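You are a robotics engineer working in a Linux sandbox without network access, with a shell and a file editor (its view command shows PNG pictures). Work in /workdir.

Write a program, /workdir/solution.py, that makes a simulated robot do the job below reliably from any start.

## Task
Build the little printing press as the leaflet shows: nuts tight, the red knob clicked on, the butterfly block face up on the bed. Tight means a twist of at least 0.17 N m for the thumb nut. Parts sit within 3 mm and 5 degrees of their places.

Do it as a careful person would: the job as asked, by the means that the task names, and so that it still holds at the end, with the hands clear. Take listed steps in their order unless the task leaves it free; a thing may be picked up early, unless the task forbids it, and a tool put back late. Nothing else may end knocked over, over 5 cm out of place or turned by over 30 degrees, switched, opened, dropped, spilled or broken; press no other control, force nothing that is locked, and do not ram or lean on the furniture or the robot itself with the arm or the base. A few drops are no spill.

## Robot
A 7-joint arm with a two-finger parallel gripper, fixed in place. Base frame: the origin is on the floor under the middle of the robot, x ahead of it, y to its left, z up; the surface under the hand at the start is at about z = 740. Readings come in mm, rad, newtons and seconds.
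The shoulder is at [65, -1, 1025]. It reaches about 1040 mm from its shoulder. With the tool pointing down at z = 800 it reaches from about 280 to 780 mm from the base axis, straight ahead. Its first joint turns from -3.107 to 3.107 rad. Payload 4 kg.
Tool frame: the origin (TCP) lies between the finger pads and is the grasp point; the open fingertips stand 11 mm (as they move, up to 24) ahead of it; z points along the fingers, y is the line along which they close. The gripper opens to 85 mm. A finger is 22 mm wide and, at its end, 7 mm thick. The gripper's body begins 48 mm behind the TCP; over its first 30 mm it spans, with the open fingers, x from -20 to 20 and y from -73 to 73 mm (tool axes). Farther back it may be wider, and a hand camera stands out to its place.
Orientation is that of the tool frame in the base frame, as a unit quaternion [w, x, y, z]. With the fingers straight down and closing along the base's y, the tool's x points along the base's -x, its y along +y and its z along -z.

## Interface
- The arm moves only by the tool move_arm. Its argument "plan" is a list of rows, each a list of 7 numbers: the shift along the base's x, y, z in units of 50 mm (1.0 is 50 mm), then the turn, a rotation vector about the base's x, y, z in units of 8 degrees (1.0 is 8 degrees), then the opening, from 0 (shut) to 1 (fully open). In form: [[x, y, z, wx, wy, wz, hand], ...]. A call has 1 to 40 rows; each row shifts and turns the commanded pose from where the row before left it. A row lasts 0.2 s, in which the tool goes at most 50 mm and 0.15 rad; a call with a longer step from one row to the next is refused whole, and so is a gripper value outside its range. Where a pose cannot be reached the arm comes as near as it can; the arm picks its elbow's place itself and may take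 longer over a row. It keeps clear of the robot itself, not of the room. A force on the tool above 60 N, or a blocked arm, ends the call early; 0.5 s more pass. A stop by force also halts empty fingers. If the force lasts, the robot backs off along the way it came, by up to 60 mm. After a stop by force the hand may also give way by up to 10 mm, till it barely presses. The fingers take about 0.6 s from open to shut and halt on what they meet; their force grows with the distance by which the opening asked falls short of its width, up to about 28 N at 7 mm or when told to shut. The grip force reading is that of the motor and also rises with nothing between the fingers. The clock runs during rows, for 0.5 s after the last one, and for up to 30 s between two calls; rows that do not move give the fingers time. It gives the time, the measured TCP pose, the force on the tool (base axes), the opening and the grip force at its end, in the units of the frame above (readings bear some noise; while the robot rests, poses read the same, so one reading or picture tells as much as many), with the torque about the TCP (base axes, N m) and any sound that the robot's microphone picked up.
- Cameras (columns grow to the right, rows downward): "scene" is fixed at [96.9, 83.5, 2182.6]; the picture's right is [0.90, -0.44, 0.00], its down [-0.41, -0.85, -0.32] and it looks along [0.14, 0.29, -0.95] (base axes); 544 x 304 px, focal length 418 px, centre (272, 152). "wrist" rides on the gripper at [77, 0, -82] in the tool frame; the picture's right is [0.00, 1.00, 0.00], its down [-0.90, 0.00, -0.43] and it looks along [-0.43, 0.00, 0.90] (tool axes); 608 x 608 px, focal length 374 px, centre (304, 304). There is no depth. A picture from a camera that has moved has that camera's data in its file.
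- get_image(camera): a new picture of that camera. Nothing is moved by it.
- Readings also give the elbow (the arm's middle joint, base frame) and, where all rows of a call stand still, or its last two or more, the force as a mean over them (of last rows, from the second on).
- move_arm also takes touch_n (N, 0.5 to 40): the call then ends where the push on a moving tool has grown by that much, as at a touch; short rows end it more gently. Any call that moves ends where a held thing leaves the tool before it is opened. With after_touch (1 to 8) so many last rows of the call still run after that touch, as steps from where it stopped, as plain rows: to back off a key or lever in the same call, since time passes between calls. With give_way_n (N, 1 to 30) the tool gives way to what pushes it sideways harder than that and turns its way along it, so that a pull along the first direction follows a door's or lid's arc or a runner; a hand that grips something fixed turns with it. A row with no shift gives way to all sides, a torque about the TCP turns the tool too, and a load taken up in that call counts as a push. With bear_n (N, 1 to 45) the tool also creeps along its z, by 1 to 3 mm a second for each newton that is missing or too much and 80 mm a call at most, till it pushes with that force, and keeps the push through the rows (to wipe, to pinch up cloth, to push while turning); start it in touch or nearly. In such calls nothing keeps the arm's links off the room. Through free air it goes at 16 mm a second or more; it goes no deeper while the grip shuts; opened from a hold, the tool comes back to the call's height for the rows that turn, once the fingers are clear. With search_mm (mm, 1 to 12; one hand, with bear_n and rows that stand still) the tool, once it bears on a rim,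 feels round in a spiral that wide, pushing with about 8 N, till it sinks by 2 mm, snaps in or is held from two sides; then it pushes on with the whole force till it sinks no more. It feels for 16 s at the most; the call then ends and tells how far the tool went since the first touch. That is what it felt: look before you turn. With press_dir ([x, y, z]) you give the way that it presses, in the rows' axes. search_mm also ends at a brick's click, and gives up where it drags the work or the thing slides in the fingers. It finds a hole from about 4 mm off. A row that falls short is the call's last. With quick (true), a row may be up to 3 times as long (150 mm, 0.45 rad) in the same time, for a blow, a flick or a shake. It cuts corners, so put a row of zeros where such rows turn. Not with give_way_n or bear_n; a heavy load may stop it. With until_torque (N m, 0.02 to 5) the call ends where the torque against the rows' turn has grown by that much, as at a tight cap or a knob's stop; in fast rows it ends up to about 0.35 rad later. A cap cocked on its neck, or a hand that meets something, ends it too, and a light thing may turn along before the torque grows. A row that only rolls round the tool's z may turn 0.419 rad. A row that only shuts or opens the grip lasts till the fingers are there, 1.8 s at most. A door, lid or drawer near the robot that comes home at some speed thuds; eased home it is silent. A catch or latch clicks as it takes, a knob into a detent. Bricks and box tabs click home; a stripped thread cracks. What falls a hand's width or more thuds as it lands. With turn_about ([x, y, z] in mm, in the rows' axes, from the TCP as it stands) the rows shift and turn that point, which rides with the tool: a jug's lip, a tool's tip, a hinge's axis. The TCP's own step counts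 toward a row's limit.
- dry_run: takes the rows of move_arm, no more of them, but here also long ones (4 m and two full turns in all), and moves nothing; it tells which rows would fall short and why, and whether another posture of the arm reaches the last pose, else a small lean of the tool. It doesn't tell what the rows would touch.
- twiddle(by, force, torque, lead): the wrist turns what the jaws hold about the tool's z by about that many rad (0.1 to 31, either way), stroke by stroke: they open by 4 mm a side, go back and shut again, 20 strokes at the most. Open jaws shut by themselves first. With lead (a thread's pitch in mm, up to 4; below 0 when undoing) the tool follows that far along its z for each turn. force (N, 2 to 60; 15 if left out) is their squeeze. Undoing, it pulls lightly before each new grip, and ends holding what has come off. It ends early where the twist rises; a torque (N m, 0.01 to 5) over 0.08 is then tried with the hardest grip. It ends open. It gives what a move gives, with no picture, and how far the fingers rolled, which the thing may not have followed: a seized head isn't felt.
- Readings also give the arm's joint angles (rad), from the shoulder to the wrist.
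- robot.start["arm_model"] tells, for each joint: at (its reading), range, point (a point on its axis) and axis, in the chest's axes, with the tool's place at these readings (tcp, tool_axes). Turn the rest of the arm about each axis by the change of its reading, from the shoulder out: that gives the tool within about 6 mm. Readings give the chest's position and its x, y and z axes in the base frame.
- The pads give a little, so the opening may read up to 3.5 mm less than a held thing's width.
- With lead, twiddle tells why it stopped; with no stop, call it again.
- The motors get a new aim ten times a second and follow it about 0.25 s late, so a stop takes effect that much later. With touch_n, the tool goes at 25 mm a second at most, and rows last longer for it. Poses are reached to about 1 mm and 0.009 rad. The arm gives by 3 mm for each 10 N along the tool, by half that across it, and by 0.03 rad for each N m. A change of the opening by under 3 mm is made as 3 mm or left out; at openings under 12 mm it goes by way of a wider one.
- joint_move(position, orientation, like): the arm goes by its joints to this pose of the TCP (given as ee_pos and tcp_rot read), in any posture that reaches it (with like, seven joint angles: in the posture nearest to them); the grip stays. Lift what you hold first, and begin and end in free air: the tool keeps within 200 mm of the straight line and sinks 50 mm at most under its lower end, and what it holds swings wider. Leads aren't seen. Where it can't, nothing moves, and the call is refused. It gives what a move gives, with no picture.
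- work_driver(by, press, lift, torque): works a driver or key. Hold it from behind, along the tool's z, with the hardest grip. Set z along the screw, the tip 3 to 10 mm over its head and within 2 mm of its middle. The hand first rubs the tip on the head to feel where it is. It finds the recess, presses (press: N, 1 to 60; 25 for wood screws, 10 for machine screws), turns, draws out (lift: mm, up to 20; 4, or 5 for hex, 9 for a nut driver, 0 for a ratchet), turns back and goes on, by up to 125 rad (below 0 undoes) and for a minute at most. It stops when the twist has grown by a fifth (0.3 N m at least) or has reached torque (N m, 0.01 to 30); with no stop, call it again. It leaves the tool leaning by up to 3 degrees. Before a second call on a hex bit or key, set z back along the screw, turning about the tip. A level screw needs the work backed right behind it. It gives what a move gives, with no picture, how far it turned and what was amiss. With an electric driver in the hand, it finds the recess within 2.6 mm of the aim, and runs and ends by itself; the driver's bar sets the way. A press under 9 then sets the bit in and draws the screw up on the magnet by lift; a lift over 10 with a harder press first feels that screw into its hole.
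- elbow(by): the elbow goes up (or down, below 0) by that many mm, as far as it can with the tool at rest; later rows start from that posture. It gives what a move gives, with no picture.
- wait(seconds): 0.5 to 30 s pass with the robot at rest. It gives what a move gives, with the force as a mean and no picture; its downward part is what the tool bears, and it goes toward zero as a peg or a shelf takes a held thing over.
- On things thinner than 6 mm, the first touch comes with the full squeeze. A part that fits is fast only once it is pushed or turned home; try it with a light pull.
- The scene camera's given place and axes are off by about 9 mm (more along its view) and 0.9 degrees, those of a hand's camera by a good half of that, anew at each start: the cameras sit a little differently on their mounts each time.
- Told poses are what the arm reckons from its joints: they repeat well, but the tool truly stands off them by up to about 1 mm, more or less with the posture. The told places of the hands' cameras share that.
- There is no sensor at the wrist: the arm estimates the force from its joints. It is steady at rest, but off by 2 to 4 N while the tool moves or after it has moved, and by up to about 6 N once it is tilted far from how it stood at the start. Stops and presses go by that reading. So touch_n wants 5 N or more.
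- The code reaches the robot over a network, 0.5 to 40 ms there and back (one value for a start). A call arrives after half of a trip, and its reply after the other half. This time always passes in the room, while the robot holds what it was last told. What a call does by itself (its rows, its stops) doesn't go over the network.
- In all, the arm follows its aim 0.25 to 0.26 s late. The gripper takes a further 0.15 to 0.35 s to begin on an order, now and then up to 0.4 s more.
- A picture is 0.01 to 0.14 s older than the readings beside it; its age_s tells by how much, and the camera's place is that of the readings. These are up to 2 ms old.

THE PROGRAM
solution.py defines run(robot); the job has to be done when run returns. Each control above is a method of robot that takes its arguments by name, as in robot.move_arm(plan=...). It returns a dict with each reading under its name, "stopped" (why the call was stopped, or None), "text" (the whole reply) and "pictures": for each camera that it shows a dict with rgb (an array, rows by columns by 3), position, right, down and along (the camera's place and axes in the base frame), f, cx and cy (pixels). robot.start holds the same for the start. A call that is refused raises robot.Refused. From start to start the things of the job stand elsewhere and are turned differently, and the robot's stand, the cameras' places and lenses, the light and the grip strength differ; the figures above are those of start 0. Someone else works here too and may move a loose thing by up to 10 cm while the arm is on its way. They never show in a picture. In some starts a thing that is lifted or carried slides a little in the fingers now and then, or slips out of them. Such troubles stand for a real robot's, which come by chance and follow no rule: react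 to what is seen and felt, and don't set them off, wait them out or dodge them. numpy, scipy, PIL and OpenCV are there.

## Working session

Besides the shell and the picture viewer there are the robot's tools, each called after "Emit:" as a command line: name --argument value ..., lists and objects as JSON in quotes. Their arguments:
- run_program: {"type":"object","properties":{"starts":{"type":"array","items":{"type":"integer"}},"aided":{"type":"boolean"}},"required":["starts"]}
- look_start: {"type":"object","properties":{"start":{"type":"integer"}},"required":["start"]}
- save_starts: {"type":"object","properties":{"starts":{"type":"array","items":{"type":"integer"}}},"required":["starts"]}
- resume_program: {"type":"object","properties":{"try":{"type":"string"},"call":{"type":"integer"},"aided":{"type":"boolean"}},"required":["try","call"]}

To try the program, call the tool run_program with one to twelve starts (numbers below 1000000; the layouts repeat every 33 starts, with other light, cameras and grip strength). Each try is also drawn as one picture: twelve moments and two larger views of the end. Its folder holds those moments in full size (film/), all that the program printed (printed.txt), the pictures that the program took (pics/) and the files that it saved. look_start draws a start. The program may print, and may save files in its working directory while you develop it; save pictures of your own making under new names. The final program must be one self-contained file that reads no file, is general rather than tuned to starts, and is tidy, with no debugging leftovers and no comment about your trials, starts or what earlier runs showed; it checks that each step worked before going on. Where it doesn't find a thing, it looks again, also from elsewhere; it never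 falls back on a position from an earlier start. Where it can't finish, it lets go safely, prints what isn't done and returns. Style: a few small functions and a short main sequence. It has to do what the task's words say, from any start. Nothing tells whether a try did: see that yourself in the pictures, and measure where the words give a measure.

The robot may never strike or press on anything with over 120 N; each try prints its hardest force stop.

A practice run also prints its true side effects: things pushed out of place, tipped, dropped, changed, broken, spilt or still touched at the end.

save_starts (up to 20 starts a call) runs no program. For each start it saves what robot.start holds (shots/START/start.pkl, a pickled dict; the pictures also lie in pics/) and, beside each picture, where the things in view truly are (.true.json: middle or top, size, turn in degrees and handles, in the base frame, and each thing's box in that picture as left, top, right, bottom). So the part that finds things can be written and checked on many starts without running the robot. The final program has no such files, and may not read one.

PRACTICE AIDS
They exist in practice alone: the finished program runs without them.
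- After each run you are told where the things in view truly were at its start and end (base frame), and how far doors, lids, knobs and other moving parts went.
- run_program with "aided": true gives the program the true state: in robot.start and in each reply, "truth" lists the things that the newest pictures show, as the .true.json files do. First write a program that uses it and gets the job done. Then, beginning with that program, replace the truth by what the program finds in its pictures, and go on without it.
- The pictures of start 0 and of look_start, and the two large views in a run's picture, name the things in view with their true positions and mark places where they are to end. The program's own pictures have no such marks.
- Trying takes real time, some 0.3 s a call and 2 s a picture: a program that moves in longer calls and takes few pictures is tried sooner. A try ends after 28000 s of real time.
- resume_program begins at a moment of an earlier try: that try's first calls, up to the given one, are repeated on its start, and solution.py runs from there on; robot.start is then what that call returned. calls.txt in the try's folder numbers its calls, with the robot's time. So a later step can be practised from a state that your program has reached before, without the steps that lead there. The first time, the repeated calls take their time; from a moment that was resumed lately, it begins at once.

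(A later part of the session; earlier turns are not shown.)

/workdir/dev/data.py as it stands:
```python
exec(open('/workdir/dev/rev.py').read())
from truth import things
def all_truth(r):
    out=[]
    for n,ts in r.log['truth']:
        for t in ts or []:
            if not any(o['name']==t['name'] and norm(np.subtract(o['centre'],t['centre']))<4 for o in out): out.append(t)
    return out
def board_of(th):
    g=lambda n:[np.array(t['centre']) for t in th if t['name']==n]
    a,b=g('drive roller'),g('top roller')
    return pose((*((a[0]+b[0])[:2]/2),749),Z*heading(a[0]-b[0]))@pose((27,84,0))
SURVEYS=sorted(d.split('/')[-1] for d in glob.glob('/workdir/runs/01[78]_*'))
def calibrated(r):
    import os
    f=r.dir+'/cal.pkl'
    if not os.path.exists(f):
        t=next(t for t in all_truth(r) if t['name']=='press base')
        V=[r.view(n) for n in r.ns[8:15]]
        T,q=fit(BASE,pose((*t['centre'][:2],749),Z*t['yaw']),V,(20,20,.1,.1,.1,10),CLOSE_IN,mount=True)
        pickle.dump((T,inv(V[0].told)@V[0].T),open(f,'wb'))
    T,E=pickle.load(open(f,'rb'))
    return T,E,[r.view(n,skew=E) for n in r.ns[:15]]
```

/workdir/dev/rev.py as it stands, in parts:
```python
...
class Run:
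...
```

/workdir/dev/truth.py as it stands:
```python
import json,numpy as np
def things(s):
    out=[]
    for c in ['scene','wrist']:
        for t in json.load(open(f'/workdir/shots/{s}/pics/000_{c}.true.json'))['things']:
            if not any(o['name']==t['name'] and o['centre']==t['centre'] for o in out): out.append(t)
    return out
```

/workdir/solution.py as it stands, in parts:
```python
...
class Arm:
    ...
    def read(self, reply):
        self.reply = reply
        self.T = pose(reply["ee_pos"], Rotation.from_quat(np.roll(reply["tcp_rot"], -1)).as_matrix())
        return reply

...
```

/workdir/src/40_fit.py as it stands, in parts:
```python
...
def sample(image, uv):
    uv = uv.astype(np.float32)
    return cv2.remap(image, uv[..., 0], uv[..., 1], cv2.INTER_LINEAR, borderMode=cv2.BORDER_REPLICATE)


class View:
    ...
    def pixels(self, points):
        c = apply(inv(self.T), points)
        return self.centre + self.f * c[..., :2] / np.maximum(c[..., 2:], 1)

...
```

```bash
cd /workdir && cat > dev/t3.py <<'EOF'
exec(open('/workdir/dev/data.py').read())
st=pickle.load(open(f'shots/0/start.pkl','rb'))
print(st['arm_model'])
for name in SURVEYS:
    r=Run(name); q=np.array([c[3]['joint angles'] for c in r.log['calls'] if c[1]=='move_arm']); print(name[9:],np.abs(q).max(0).round(1),sum('out of reach' in c[3]['text'] for c in r.log['calls']),q[0].round(1),q[-1].round(1))
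EOF
OMP_NUM_THREADS=1 python dev/t3.py | cut -c1-1300; sed -n 120,140p runs/010_start4/solution.py | cut -c1-200; grep -i -m3 "refus" runs/010_start4/printed.txt | cut -c1-400
```

```text
{'at': [1.34547, 0.10961, -0.01431, 1.54636, 0.00192, 1.4858, 1.7825], 'range': [[-3.05433, 3.05433], [-2.19911, 2.19911], [-3.05433, 3.05433], [0.03491, 2.53073], [-3.05433, 3.05433], [-2.04204, 2.04204], [-3.05433, 3.05433]], 'point': [[60.0, 0.0, -128.4], [65.2, -1.2, 0.0], [76.6, 19.8, 209.1], [75.5, 43.6, 418.2], [112.8, 248.0, 400.5], [134.7, 351.2, 391.5], [134.6, 351.2, 224.1]], 'axis': [[0.0, 0.0, 1.0], [-0.9747, 0.2235, 0.0], [-0.0244, -0.1066, -0.994], [-0.9778, 0.2095, 0.0016], [-0.2086, -0.9743, 0.0851], [-0.9778, 0.2094, -0.0003], [-0.0002, 0.0002, 1.0]], 'slides': [False, False, False, False, False, False, False], 'tcp': [134.6, 351.2, 82.0], 'tool_axes': [[-1.0, -0.0007, -0.0002], [-0.0007, 1.0, -0.0002], [0.0002, -0.0002, -1.0]]}
100 [1.5 1.  1.  1.6 0.8 1.7 2.4] 0 [ 1.5  0.5  0.3  1.4 -0.2  1.1  0.2] [ 0.7  0.7 -0.1  1.   0.   1.4  2.4]
104 [1.9 0.9 1.1 1.9 0.6 1.5 2.3] 0 [ 1.7  0.6  0.2  1.3 -0.1  1.1  0.1] [ 0.8  0.4 -0.5  1.6  0.2  1.2  2.3]
105 [1.6 0.9 1.  1.9 0.6 1.6 2.1] 0 [ 1.6  0.6  0.1  1.3 -0.1  1.1  0.1] [ 0.6  0.6 -0.7  1.4  0.4  1.3  2.1]
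106 [1.1 0.7 1.1 2.  0.6 1.4 2.4] 0 [ 1.1  0.4 -0.7  1.6  0.4  1.  -0.3] [ 0.1  0.5 -1.1  1.7  0.5  1.2  1.9]
107 [0.6 0.6 0.7 2.2 0.5 1.4 2.2] 0 [ 0.4  0.3 -0.4  1.8  0.1  1.  -0.3] [-0.4  0.4 -0.7  1.7  0.3  1.1  2.2]
111 [1.7 0.8 1.2 2.  0.7 1.5 2.3] 0 [ 1.7  0.4  0.3  1.6 -0.1  1.   0.1] [ 0.5  0.4 -0.5  1.6  0.2  1.2  2.3]
109 [1.7 0.8 0.9 2.1 0.6 1.6 2.3] 0 [ 1.7  0.5  0.1  1.4 -0.   1.   0. ] [ 0.8  0.6 -0.4  1.3  0.2  1.3  2.3]
110 [1.5 1.  0.9 1.7 0.7 1.8 2.4] 0 [ 1.5  0.6  0.3  1.3 -0.2  1.1  0.1] [ 0.8  0.8 -0.2  0.9  0.1  1.4  2.4]
112 [3.1 1.1 2.2 2.  1.1 1.5 1.3] 11 [ 3.1 -0.6  1.7  1.6  0.6  1.4  0.8] [ 3.1 -0.8  1.6  1.7  0.8  1.3  0.4]
116 [1.7 1.  0.9 1.9 0.7 1.8 2.3] 0 [ 1.7  0.6  0.2  1.3 -0.1  1.1  0.1] [ 0.8  0.7 -0.3  1.1  0.2  1.4  2.3]
117 [1.7 1.  1.  1.8 0.7 1.8 2.3] 0 [ 1.7  0.5  0.3  1.4 -0.2  1.1  0.2] [ 0.8  0.7 -0.3  1.2  0.2  1.3  2.3]
119 [1.7 0.9 0.9 2.  0.6 1.7 2.3] 0 [ 1.7  0.5  0.1  1.4 -0.   1.1  0. ] [ 0.8  0.6 -0.4  1.3  0.2  1.3  2.3]
126 [0.6 1.  1.1 2.  0.7 1.7 2.4] 0 [ 0.3  0.2 -1.   2.   0.3  0.9 -0.3] [-0.   0.8 -1.1  1.2  0.7  1.5  2. ]
128 [1.8 0.9 1.  2.  0.6 1.6 2.3] 0 [ 1.7  0.5  0.1  1.4 -0.1  1.1  0.1] [ 0.8  0.5 -0.3  1.4  0.2  1.2  2.3]
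129 [1.5 0.7 1.4 2.2 0.6 1.4 2.5] 0 [ 1.1  0.3  0.3  1.7 -0.1  1.   0.1] [ 0.2  0.2  0.1  1.8 -0.   1.1  2.5]
130 [1.4 1.  0.9 1.7 0.7 1.8 2.4] 0 [ 1.4  0.5  0.2  1.5 -0.1  1.   0.1] [ 0.7  0.8 -0.2  0.9  0.1  1.4  2.4]
        log.append(('w',g,a.look(),a.T.copy()))
    a.follow([pose((330,230,1000))@down(0)])
    for k in range(4):
        r=a.read(robot.wait(seconds=0.5)); print(r['ee_pos'],a.look()['position'])
    s=robot.start['pictures']['scene']
    c=s['position']+s['along']*330
    for k in range(2):
        z=unit(s['right']*1.0); x=s['along']*-1 if k else s['down']; R=np.array([x,np.cross(z,x),z]).T
        for flip in (1,-1):
          R2=R@np.diag([flip,flip,1])
          q=Rot.from_matrix(R2).as_quat()
          try:
            a.read(robot.joint_move(position=[float(v) for v in c+z*90],orientation=[float(q[3]),*map(float,q[:3])])); break
          except robot.Refused as e: print(e)
        for g in (85,30):
            a.grip=g; a.send([np.zeros(6)]*6)
            log.append(('s',g,robot.get_image(camera='scene')['pictures']['scene'],a.T.copy()))
    pickle.dump(log,open('log.pkl','wb'))
```

```bash
cd /workdir
sed -i "s#glob.glob('/workdir/runs/01\[78\]_\*'))#glob.glob('/workdir/runs/01[78]_*') if '112' not in d)#" dev/data.py
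cat > dev/t5.py <<'EOF'
exec(open('/workdir/dev/data.py').read())
rows=[]
for name in SURVEYS:
    r=Run(name); T,E,V=calibrated(r); th=all_truth(r); B=board_of(th)
    row=[]
    for kn,cnt in (('thumb nut',4),('bearing block',2),('bridge bar',1),('butterfly printing block',1),('drive roller',1)):
        for t in ([t for t in th if t['name']==kn]*2)[:cnt]:
            c=np.array(t['centre'])
            vs=sorted([v for v in V[:8] if sample(v.free,v.pixels(c[None,None]))[0,0]],key=lambda v:norm(v.T[:3,3]-c))
            for k in range(3 if cnt>1 else 2):
                if k>=len(vs): row.append(np.zeros((64,64,3),np.uint8)); continue
                v=vs[k]
                row.append(cv2.resize(cv2.getRectSubPix(np.ascontiguousarray(v.rgb[:,:,::-1]),(48,48) if cnt>1 else (90,90),tuple(map(float,v.pixels(c)))),(64,64),interpolation=cv2.INTER_CUBIC))
    rows.append(np.hstack(row))
cv2.imwrite('pics/a.png',np.vstack(rows))
EOF
OMP_NUM_THREADS=1 python dev/t5.py
```

```text
(no output)
```

View /workdir/pics/a.png

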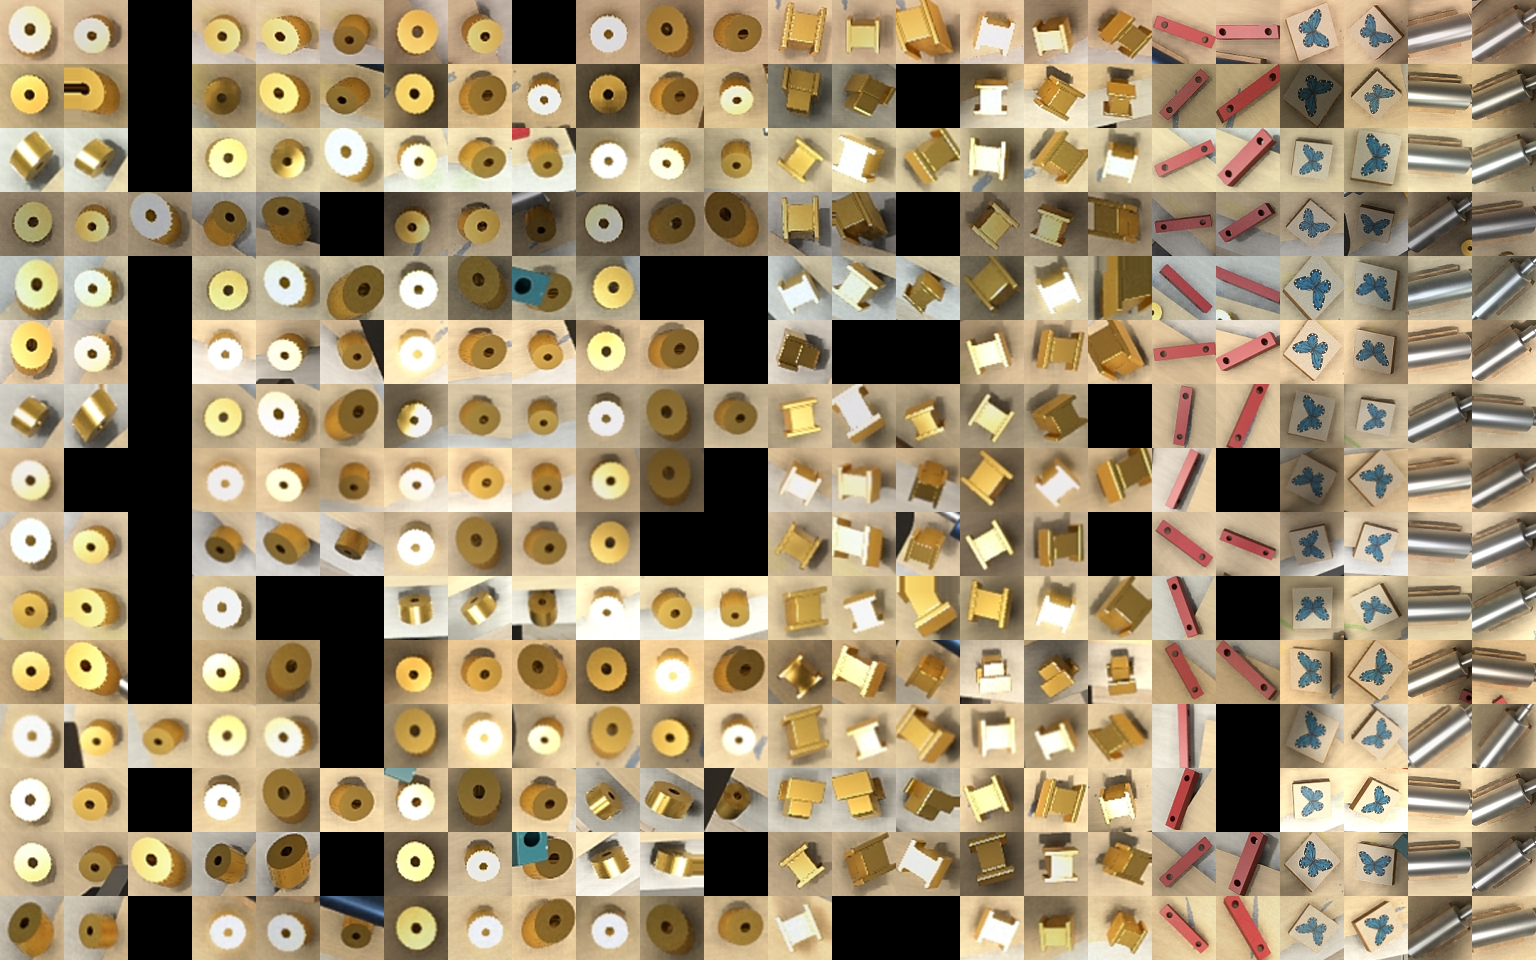

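```bash
cd /workdir && ls src dev && wc -l src/* && cat src/10_geometry.py src/20_parts.py
```

```text
dev:
E4.pkl
ba.py
data.py
exp.py
geo.py
geo2.py
hook.py
leaf.py
lib.py
m.py
m_survey.py
main_aided.py
models.py
mont.py
motion.py
rev.py
shape.py
t2.py
t3.py
t4.py
t5.py
t_fit.py
t_plan.py
truth.py
v1.py
v2.py

src:
10_geometry.py
20_parts.py
30_arm.py
40_fit.py
45_detect.py
50_cell.py
70_skills.py
  136 src/10_geometry.py
  115 src/20_parts.py
   93 src/30_arm.py
  101 src/40_fit.py
   30 src/45_detect.py
   79 src/50_cell.py
  145 src/70_skills.py
  699 total
"""Builds the little printing press: finds each part with the hand camera, fits its model, and puts it in place."""
from functools import lru_cache
from itertools import product

import cv2
import numpy as np
from numpy.linalg import inv, norm
from scipy.spatial import ConvexHull
from scipy.spatial.transform import Rotation

# ---------------------------------------------------------------- geometry (mm, degrees, 4 x 4 poses)

X, Y, Z = np.eye(3)


def unit(v):
    return v / np.maximum(norm(v, axis=-1, keepdims=True), 1e-9)


def pose(at=(0, 0, 0), turn=(0, 0, 0)):
    """A pose from a place and a rotation vector or a rotation matrix."""
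    T = np.eye(4)
    T[:3, :3] = turn if np.ndim(turn) == 2 else cv2.Rodrigues(np.radians(np.array(turn, float)))[0]
    T[:3, 3] = at
    return T


def axes(at, y, z):
    return pose(at, np.array([np.cross(y, z), y, z]).T)


def apply(T, points):
    return np.asarray(points, float) @ T[:3, :3].T + T[:3, 3]


def rotvec(T):
    return Rotation.from_matrix(T[:3, :3]).as_rotvec(degrees=True)


def offset(A, B):
    """The shift and the turn that take pose A to pose B."""
    return np.r_[B[:3, 3] - A[:3, 3], rotvec(B @ inv(A))]


def nudge(T, step):
    return pose(T[:3, 3] + step[:3], pose(turn=step[3:])[:3, :3] @ T[:3, :3])


def heading(v):
    return np.degrees(np.arctan2(v[1], v[0]))


def angle(a, b):
    return np.degrees(np.arctan2(norm(np.cross(a, b)), a @ b))


def swing(a, b):
    """The shortest turn that takes direction a to direction b."""
    return unit(np.cross(a, b) + 1e-7 * np.cross(a, (1, 2, 0))) * angle(a, b)


def box(x, y, z):
    """Corners of a box; each side is a (from, to) pair or a centred length."""
    return np.array(list(product(*[s if np.ndim(s) else (-s / 2, s / 2) for s in (x, y, z)])), float)


def ring(diameter, z, at=(0, 0), sides=32):
    a = np.arange(sides) * 2 * np.pi / sides
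    return np.c_[at[0] + diameter / 2 * np.cos(a), at[1] + diameter / 2 * np.sin(a), np.full(sides, z)]


def rod(diameter, z0, z1, at=(0, 0), sides=32):
    return np.r_[ring(diameter, z0, at, sides), ring(diameter, z1, at, sides)]


def shaft(diameter, x0, x1):
    return rod(diameter, x0, x1)[:, ::-1]


class Shape:
    """A union of convex solids with closed lines drawn on them, and points along all its edges."""

    def __init__(self, solids, lines=(), spacing=2.0):
        self.solids, self.corners, self.planes = solids, np.concatenate(solids), []
        edges = [(a, b, n, n, 0) for line, n in lines for a, b in zip(line, np.roll(line, 1, 0))]
        for corners in solids:
            hull = ConvexHull(corners)
            self.planes.append(np.unique(hull.equations.round(5) + 0.0, axis=0))
            for i, (face, others) in enumerate(zip(hull.simplices, hull.neighbors)):
                for k, j in enumerate(others):
                    m, n = hull.equations[[i, j], :3]
                    if i < j and m @ n < 0.9999:
                        edges.append((corners[face[k - 1]], corners[face[k - 2]], m, n, 1))
        rows = []
        for a, b, m, n, solid in edges:
            count = int(np.ceil(norm(b - a) / spacing))
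            rows += [np.r_[a + (b - a) * (k + 0.5) / count, (b - a) / count, m, n, solid] for k in range(count)]
        points, steps, left, right, solid = np.split(np.array(rows), (3, 6, 9, 12), axis=1)
        drawn, corner = solid[:, 0] == 0, (left * right).sum(1) < 0.8
        filled = np.array([self.distance(points + 0.2 * unit(d)) < 0 for d in (left + right, left - right, right - left)])
        keep = drawn | ~filled.any(0) | (corner & (filled.sum(0) == 2) & ~filled[0])
        self.points, self.steps, self.left, self.right = points[keep], steps[keep], left[keep], right[keep]
        self.sharp = (drawn | corner)[keep]
        self.probes = np.r_[self.corners, points[np.unique((points / 3).round(), axis=0, return_index=True)[1]]]
        self.low, self.high = self.corners.min(0), self.corners.max(0)

    def distance(self, points):
        return np.min([(points @ p[:, :3].T + p[:, 3]).max(1) for p in self.planes], axis=0)

    def hides(self, points, eye):
        hidden = np.zeros(len(points), bool)
        for p in self.planes:
            slope = (eye - points) @ p[:, :3].T + 1e-9
            t = -(points @ p[:, :3].T + p[:, 3] + 0.15) / slope
            hidden |= np.where(slope < 0, t, 0).max(1, initial=0) < np.where(slope > 0, t, 1).min(1, initial=1)
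        return hidden

    def edges(self, eye):
        """Which edge points show from the eye."""
        a, b = (((eye - self.points) * n).sum(1) > 0 for n in (self.left, self.right))
        index = np.flatnonzero((a != b) | (self.sharp & a & b))
        return index[~self.hides(self.points[index], eye)]


def clearance(shape, T, obstacles, enough=12.0):
    """The least gap between a shape and some (shape, pose) obstacles, counted up to `enough`."""
    gap = enough
    for other, U in obstacles:
        for a, b, M in ((shape, other, inv(U) @ T), (other, shape, inv(T) @ U)):
            points = apply(M, a.probes)
            points = points[((points > b.low - gap) & (points < b.high + gap)).all(1)]
            if len(points):
                gap = min(gap, b.distance(points).min())
    return gap


# ---------------------------------------------------------------- the hand and the parts

SIDES = (-1, 1)
TABLE_TOP, BOARD_TOP = 740.0, 749.0
MOUNT = pose((77, 0, -81.8), Rotation.from_matrix([[0, -0.9028, -0.43], [1, 0, 0], [0, -0.43, 0.9028]]).as_matrix())


def fingertip(opening):
    """How far the fingertips stand ahead of the TCP."""
    return np.sqrt(57.15 ** 2 - (opening / 2 - 4.9) ** 2) - 32


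@lru_cache(None)
def jaws(opening):
    """The fingers and the palm: what the camera sees of the hand."""
    t, h = fingertip(opening), opening / 2
    finger = [box(22, (h, h + 7.5), (t - 38, t)), box(16, (h + 7, h + 13), (t - 45, t - 7)),
              box(28, (h, h + 13), (t - 52, t - 38)),
              np.r_[box(18, (h + 13, h + 31), (t - 58, t - 43)), box(18, (54, 70), (-96, -80))],
              np.r_[box(39, (h + 1, h + 12), (t - 56, t - 50)), box(39, (8, 18), (-86, -78))]]
    palm = np.r_[box(34, 30, (-49, -48)), box(34, 86, (-105, -75))]
    return Shape(finger + [solid * (1, -1, 1) for solid in finger] + [palm], spacing=50)


@lru_cache(None)
def hand(opening):
    return Shape(jaws(opening).solids + [rod(84, -320, -104, sides=8), box((-57, -30), 44, (-123, -83)),
                                         box((60, 105), 44, (-118, -78)), box((0, 80), 104, (-176, -147))], spacing=3)


def grasp(point, closing, approach, width, depth):
    """The tool's pose with the fingertips `depth` past the point."""
    return axes(point + approach * (depth - fingertip(width)), closing, approach)


def leaning(towards, degrees):
    return np.sin(np.radians(degrees)) * towards - np.cos(np.radians(degrees)) * Z


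def holes(diameter, height, places):
    return [(ring(diameter, s * height / 2, at), s * Z) for s in SIDES for at in places]


class Kind:
    """A kind of part. Its own z is up, as it sits in the press.

    grip: the width taken by the building grasps; grasps: those grasps in the part's frame;
    pinches: (point, closing axis, width) for shifting or righting it; rests: directions that may point up;
    turns: turns that leave it as it was; axis: the axis of a round part; entry: its way into its place.
    """

    def __init__(self, name, shape, colour, grip, grasps, pinches, rests, turns=(), axis=None, entry=0):
        self.name, self.shape, self.colour, self.grip, self.axis, self.entry = name, shape, colour, grip, axis, entry
        self.grasps = [g @ pose(turn=Z * a) for g in grasps for a in (0, 180)]
        self.pinches, self.rests = pinches, rests
        self.turns = [np.eye(4)] + [pose(turn=t * 180) for t in turns]


WING = [(0, 3), (4, 6.6), (10, 12), (16, 14.2), (19.2, 13.5), (19.9, 10.5), (16.6, 4.2), (11.6, 0), (10, -1.2),
        (12.4, -3), (13.2, -6.5), (11.7, -10.8), (7, -12.8), (3, -11.3), (0.8, -7)]
BUTTERFLY = np.array([(x, y, 5) for x, y in WING] + [(-x, y, 5) for x, y in WING[:0:-1]])
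POSTS = [(44.5 * a, 25 * b) for a in SIDES for b in SIDES]
O, ROUND = np.zeros(3), [pose(turn=Z * a)[:3, 0] for a in range(0, 180, 15)]

BOARD = Shape([box(780, 330, (-9, 0))], spacing=4)
TABLE = Shape([box(3000, 3000, (-100, -9))], spacing=500)
LEAFLET = Shape([np.r_[box(900, (228, 430), (-9, -8)), box(900, (410, 430), (255, 256))]], spacing=50)
CRADLES = Shape([box((x - w, x + w), (-84 - 22, -84 + 22), (0, 19)) for x, w in ((206, 30), (-260, 30), (343, 10))], spacing=4)
BASE = Shape([box(160, 170, (0, 15))] + [rod(5.8, 15, 129, at, 16) for at in POSTS]
             + [box(72, (59.5 * s, 68.5 * s), (15, 56)) for s in SIDES]
             + [box((30.3 * a, 36 * a), (59.5 * s, 68.5 * s), (56, 61)) for a in SIDES for s in SIDES], spacing=2.5)
FRAME = Kind("side frame",
             Shape([box(23.6, 71.6, (-46.5, -41.5)), box(13.7, 15, (-41.5, -27.7))]
                   + [box(13.7, (7.5 * s, 35.8 * s), (-41.5, 46.5)) for s in SIDES], holes(7.4, 93, [(0, -25), (0, 25)])),
             "teal", 72, [grasp(Z * 46.5, Y, -Z, 72, 18)],
             [(Z * z, Y, 72) for z in (0, 25)] + [(Y * y + Z * z, X, 14) for y in (-22, 22) for z in (0, 25)]
             + [(Z * 36, X, 14)], [Z, X, Y], [Z], entry=113)
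DRIVE = Kind("drive roller", Shape([shaft(30, -35.5, 35.5), shaft(13.8, -54, -35.5), shaft(13.8, 35.5, 54),
                                    shaft(8.8, 54, 68.3)]),
             "steel", 30, [grasp(O, Y, -Z, 30, 4.5)], [(O, Y, 30)], [Z], axis=X, entry=82)
BED = Kind("bed", Shape([box(57.6, 179.6, 8)], spacing=3), "white", 58,
           [grasp(Y * 47.2 * s, X, leaning(-Y * s, 8), 58, 0.8) for s in SIDES], [(O, X, 58)], [Z], [X, Y, Z], entry=5)
ROLLER = Kind("top roller", Shape([shaft(29.6, -35.5, 35.5)] + [shaft(13.8, 35.5 * s, 54 * s) for s in SIDES]),
              "navy", 30, [grasp(O, Y, -Z, 30, 4.5)], [(O, Y, 30)], [Z], [Z], axis=X, entry=44)
BEARING = Kind("bearing block",
               Shape([box(12.8, 13.9, (-11, -0.7)), box(15.3, 13.9, (-0.7, 11))]
                     + [box((7.65 * s, 10.4 * s), 21.7, (-0.7, 11)) for s in SIDES], spacing=1.2),
               "brass", 21, [grasp(Z * 11, X, -Z, 21, 9)], [(Z * 4, X, 21), (Z * 4, Y, 22)],
               [Z, -Z, X, Y], [Z], entry=22)
BAR = Kind("bridge bar", Shape([box(13.7, 71.8, 10)], holes(7.4, 10, [(0, -25), (0, 25)])), "red", 14,
           [grasp(O, X, -Z, 14, 3)], [(O, X, 14), (O, Y, 72), (O, Z, 10)], [Z, X], [X, Y, Z], entry=20)
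NUT = Kind("thumb nut", Shape([rod(23, -6.5, 6.5)], holes(6.4, 13, [(0, 0)]), 1.5), "brass", 23,
           [grasp(O, d, -Z, 23, 3.5) for d in ROUND], [(O, d, 23) for d in ROUND] + [(O, Z, 13)], [Z, X], [X],
           axis=Z, entry=10)
KNOB = Kind("knob", Shape([shaft(43, -8, 8), shaft(20, -13.2, -8)], [(ring(10.6, -13.2)[:, ::-1], -X)]), "red", 44,
            [grasp(O, Y, leaning(-X, a), 44, 6) for a in (25, 15, 35)], [(O, Y, 44), (Z * 13, X, 16)], [Z, X, -X],
            axis=X, entry=14)
BLOCK = Kind("butterfly block", Shape([box(45.7, 45.7, 10)], [(BUTTERFLY, Z)]), "blue", 46,
             [grasp(Y * -4, X, -Z, 46, 3), grasp(Y * -4, X, leaning(Y, 8), 46, 1.8)], [(O, X, 46), (O, Y, 46)],
             [Z, -Z, X, Y, -Y])



def fixtures(board):
    return [(shape, board) for shape in (TABLE, BOARD, LEAFLET, CRADLES)]


# The leaflet's steps in their order: a kind and its place in the frame of the base.
STEPS = ([(FRAME, (44.5 * s, 0, 62.5)) for s in SIDES]
         + [(DRIVE, (0, 0, 41)), (BED, (0, 0, 60)), (ROLLER, (0, 0, 79))]
         + [(BEARING, (44.5 * s, 0, 97)) for s in SIDES] + [(BAR, (44.5 * s, 0, 114)) for s in SIDES]
         + [(NUT, (*POSTS[i], 125.5)) for i in (0, 3, 1, 2)]
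         + [(KNOB, (68, 0, 41)), (BLOCK, (0, -55, 69))])
```

```bash
cd /workdir && cat src/30_arm.py src/40_fit.py src/45_detect.py
```

```text
# ---------------------------------------------------------------- the arm

SHOULDER = np.array([60.0, 0.0, 1025.0])
UPPER_ARM, FOREARM, WRIST_TO_TCP = 420.8, 314.3, 309.5


def down(head, lean=0.0):
    """The tool pointing down with the camera's side towards `head`, the fingers leaning that way by `lean`."""
    return pose(turn=Z * head) @ pose(turn=X * 180) @ pose(turn=Y * lean)


def posture(T):
    """With the elbow up: the distance from shoulder to wrist, and the angles of the last three joints."""
    w = T[:3, 3] - WRIST_TO_TCP * T[:3, 2] - SHOULDER
    d, side = norm(w), unit(np.cross(Z, w))
    bend = np.arccos(np.clip((UPPER_ARM ** 2 + d ** 2 - FOREARM ** 2) / (2 * UPPER_ARM * d), -1, 1))
    forearm = unit(w - UPPER_ARM / d * (np.cos(bend) * w + np.sin(bend) * np.cross(w, side)))
    hinge = unit(np.cross(forearm, T[:3, 2]))
    return d, angle(hinge, side), angle(forearm, T[:3, 2]), heading((-hinge @ T[:3, 1], hinge @ T[:3, 0]))


def reachable(T):
    span, twist, flex, roll = posture(T)
    return 275 < span < 723.5 and twist < 100 and 15 < flex < 110 and abs(roll) < 160


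def polar(T):
    """Bearing, radius, height, tilt and roll: a straight line in these keeps the last joint off its stop."""
    bearing = heading(T[:3, 3] - SHOULDER)
    local = pose(turn=-Z * bearing) @ T
    tilt, roll = swing(-Z, local[:3, 2]), posture(T)[3]
    spin = heading((pose(turn=-tilt) @ local)[:3, 0])
    return np.r_[bearing, norm((T[:3, 3] - SHOULDER)[:2]), T[2, 3], tilt[:2], roll + (spin - roll + 180) % 360 - 180]


def arc(A, B):
    a, b = polar(A), polar(B)
    count = 1 + int(max(np.abs(b - a) / (4, 40, 40, 7, 7, 7)))
    return [pose((*SHOULDER[:2], 0), Z * c[0]) @ pose((c[1], 0, c[2]), (c[3], c[4], 0)) @ down(c[5])
            for c in np.linspace(a, b, count + 1)[1:]]


class Arm:
    """T is the tool's measured pose, aim the commanded one, from which the rows count."""

    def __init__(self, robot):
        self.robot, self.opening = robot, 85.0
        self.read(robot.start)
        self.aim = self.T

    def read(self, reply):
        self.reply = reply
        self.T = pose(reply["ee_pos"], Rotation.from_quat(np.roll(reply["tcp_rot"], -1)).as_matrix())
        return reply

    def follow(self, path, step=45.0, rest=0, **options):
        """Moves through the poses; tells whether it got to the end."""
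        rows = []
        for B in path:
            d = offset(self.aim, B)
            count = 1 + int(max(norm(d[:3]) / step, norm(d[3:]) / 8.4))
            rows += [d / count / (50, 50, 50, 8, 8, 8)] * count
            self.aim = B
        plan = [[*map(float, row), float(self.opening) / 85] for row in rows + [np.zeros(6)] * rest]
        for i in range(0, len(plan), 40):
            if self.read(self.robot.move_arm(plan=plan[i:i + 40], **options))["stopped"]:
                break
        lag = offset(self.aim, self.T)
        if self.reply["stopped"] or "bear_n" in options or norm(lag[:3]) > 4 or norm(lag[3:]) > 2:
            self.aim = self.T
        elif path and not options:
            self.aim = nudge(self.aim, lag / 4)
        return not self.reply["stopped"]

    def settle(self, goal):
        """Works the tool onto the goal against the friction of the joints."""
        self.follow([goal], step=10, rest=1)
        for _ in range(5):
            miss = offset(self.T, goal)
            print("   miss", np.round(miss, 2))
            if norm(miss[:2]) < 0.25 and norm(miss[3:]) < 0.4:
                break
            self.follow([nudge(self.aim, 0.6 * miss)], rest=1)

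    def shift(self, by, **options):
        return self.follow([pose(by) @ self.aim], **options)

    def grip(self, opening):
        self.opening = min(opening, 85)
        self.follow([], rest=3)
        return self.reply["opening"]


# ---------------------------------------------------------------- fitting shapes to pictures


def sample(image, uv):
    uv = uv.astype(np.float32)
    return cv2.remap(image, uv[..., 0], uv[..., 1], cv2.INTER_LINEAR, borderMode=cv2.BORDER_REPLICATE)


class View:
    """A picture, with the camera's pose put right by `skew`, and the hand as far as it is in the way."""

    def __init__(self, picture, skew=np.eye(4), opening=None):
        self.rgb, self.f = picture["rgb"], picture["f"]
        self.centre = np.array([picture["cx"], picture["cy"]]) - 0.5
        turn = Rotation.from_matrix(np.array([picture[k] for k in ("right", "down", "along")]).T)
        self.told = pose(picture["position"], turn.as_matrix())
        self.T, self.tool = self.told @ skew, self.told @ inv(MOUNT)
        self.image = cv2.GaussianBlur(self.rgb.astype(np.float32), (0, 0), 0.7)
        self.covers = [] if opening is None else [(jaws(round(opening)), self.tool)]
        self.free = np.pad(np.ones(np.array(self.rgb.shape[:2]) - 8, np.uint8), 4)
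        for shape, T in self.covers:
            for solid in shape.solids:
                outline = cv2.convexHull(np.int32(self.pixels(apply(T, solid)).clip(-9999, 9999)))
                cv2.fillConvexPoly(self.free, outline, 0)
        self.free = cv2.erode(self.free, np.ones((13, 13)))

    def pixels(self, points):
        c = apply(inv(self.T), points)
        return self.centre + self.f * c[..., :2] / np.maximum(c[..., 2:], 1)

    def ground(self, uv, z):
        """Where the rays through these pixels reach the height z."""
        ray = np.concatenate([(uv - self.centre) / self.f, np.ones_like(uv[..., :1])], -1) @ self.T[:3, :3].T
        return self.T[:3, 3] + ray * (z - self.T[2, 3]) / np.minimum(ray[..., 2:], -1e-3)

    def outline(self, shape, T, covers=()):
        """Which edge points of the shape show in this picture."""
        eye = self.T[:3, 3]
        index = shape.edges(apply(inv(T), eye))
        uv = self.pixels(apply(T, shape.points[index]))
        index = index[((uv > 5) & (uv < np.array(self.rgb.shape[1::-1]) - 6)).all(1)]
        for other, U in [*self.covers, *covers]:
            index = index[~other.hides(apply(inv(U) @ T, shape.points[index]), apply(inv(U), eye))]
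        return index

    def match(self, points, steps, reach):
        """For edge points: their normals in the picture, the way to the real edge, its strength, their length."""
        uv = self.pixels(points)
        along = self.pixels(points + steps) - uv
        length, along = norm(along, axis=1), unit(along)
        normal = along[:, ::-1] * (1, -1)
        t = np.arange(-np.ceil(2 * reach) - 1.5, np.ceil(2 * reach) + 2, 0.5)
        line = uv[:, None] + t[:, None] * normal[:, None]
        profile = sum(sample(self.image, line + k * along[:, None]) for k in (-1.5, 0, 1.5)) / 3
        g = norm(profile[:, 2:] - profile[:, :-2], axis=2) / (20 + profile.mean((1, 2)))[:, None]
        before, g, after, t = g[:, :-2], g[:, 1:-1], g[:, 2:], t[2:-2]
        strength = g ** 2 / (g ** 2 + 0.08 ** 2) * (g >= after) * (g > before)
        best = np.arange(len(g)), np.argmax(strength * g ** 0.25 * np.exp(-0.5 * (t / reach) ** 2), axis=1)
        fine = (before - after)[best] / np.minimum((before + after - 2 * g)[best], -1e-6)
        return normal, t[best[1]] + 0.25 * np.clip(fine, -1, 1), strength[best], np.minimum(length, 6)


def edge_equations(view, shape, T, index, reach, focus):
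    """How the picture's edges would move with the shape (6 columns) and with the camera on its mount (6 more)."""
    points = apply(T, shape.points[index])
    normal, gap, strength, length = view.match(points, shape.steps[index] @ T[:3, :3].T, reach)
    if focus is not None:
        length *= 0.03 + 1 / (1 + (norm(points - focus, axis=1) / 35) ** 4)
    c = apply(inv(view.T), points)
    g = np.c_[normal, -(normal * c[:, :2]).sum(1) / c[:, 2]] * view.f / c[:, 2:]
    w = g @ view.T[:3, :3].T
    return np.c_[w, np.radians(np.cross(points - T[:3, 3], w)), -g, -np.radians(np.cross(c, g)), gap, strength, length]


def fit(shape, T, views, spread, reaches=(5, 3, 2, 1.5, 1, 1), covers=(), frame=np.eye(4), prior=None, focus=None,
        mount=False):
    """Moves the shape onto the pictures' edges; gives its pose and the share of its edges that were found.

    `spread` is how far it may be from `prior` along and about the frame's axes. With `mount` the views are put right too.
    """
    prior = T if prior is None else prior
    into = np.kron(np.eye(2), frame[:3, :3].T) / np.array(spread)[:, None]
    stiff = np.diag(np.r_[np.zeros(6), np.full(6, 1 if mount else 1e12)])
    stiff[:6, :6] = into.T @ into
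    for n, reach in enumerate(reaches):
        if n % 2 == 0:
            shown = [view.outline(shape, T, covers) for view in views]
        rows = [edge_equations(v, shape, T, index, reach, focus) for v, index in zip(views, shown) if len(index)]
        if not rows:
            return T, 0.0
        A, gap, strength, length = np.split(np.concatenate(rows), (12, 13, 14), axis=1)
        x, pull = np.zeros((12, 1)), stiff @ np.r_[offset(T, prior), np.zeros(6)][:, None]
        for _ in range(4):
            w = strength * length / 4 / (1 + ((A @ x - gap) / (0.6 * reach)) ** 2)
            x = np.linalg.solve(A.T @ (A * w) + stiff, A.T @ (w * gap) + pull)
        T = nudge(T, x[:6, 0])
        for view in views if mount else ():
            view.T = view.T @ pose(x[6:9, 0], x[9:, 0])
    return T, float((strength * length * np.exp(-0.5 * (A @ x - gap) ** 2)).sum() / length.sum())


# ---------------------------------------------------------------- finding things in pictures


def grid(xs, ys, z):
    return np.stack([*np.meshgrid(xs, ys), np.full((len(ys), len(xs)), z)], -1)


def mosaic(views, maps, points):
    """The mean of the views' maps at these points, over the views that show them."""
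    seen = [sample(view.free, view.pixels(points)) > 0 for view in views]
    total = sum(sample(image, view.pixels(points)) * s for view, image, s in zip(views, maps, seen))
    return total / np.maximum(sum(seen), 1), sum(seen) > 0


def find_board(views):
    """The board: a yellowish oblong on a grey ground, with its long side towards the robot."""
    warmth = [(v.image[..., 0] - v.image[..., 2]) / (v.image[..., 0] + v.image[..., 2] + 20) for v in views]
    mould = np.zeros((78, 168), np.float32)
    mould[:5], mould[-5:], mould[:, :5], mould[:, -5:] = -1, -1, -1, -1
    inside = np.pad(np.ones((64, 154), np.float32), 7)
    xs, ys, found = np.arange(-750, 750, 5.0), np.arange(130, 950, 5.0), []
    for yaw in np.arange(-180, 30, 1.5):
        points = apply(pose(turn=Z * yaw), grid(xs, ys, BOARD_TOP))
        image, seen = mosaic(views, warmth, points)
        image, seen = np.clip(image, 0, 0.25).astype(np.float32), seen.astype(np.float32)
        score = sum(cv2.matchTemplate(image, k, cv2.TM_CCORR) / (cv2.matchTemplate(seen, abs(k), cv2.TM_CCORR) + 0.2 * abs(k).sum())
                    for k in (inside, mould))
        _, best, _, (i, j) = cv2.minMaxLoc(score)
        found.append((best, pose(points[j + 38:j + 40, i + 83:i + 85].mean((0, 1)), Z * yaw)))
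    return max(found, key=lambda f: f[0])[1]
```

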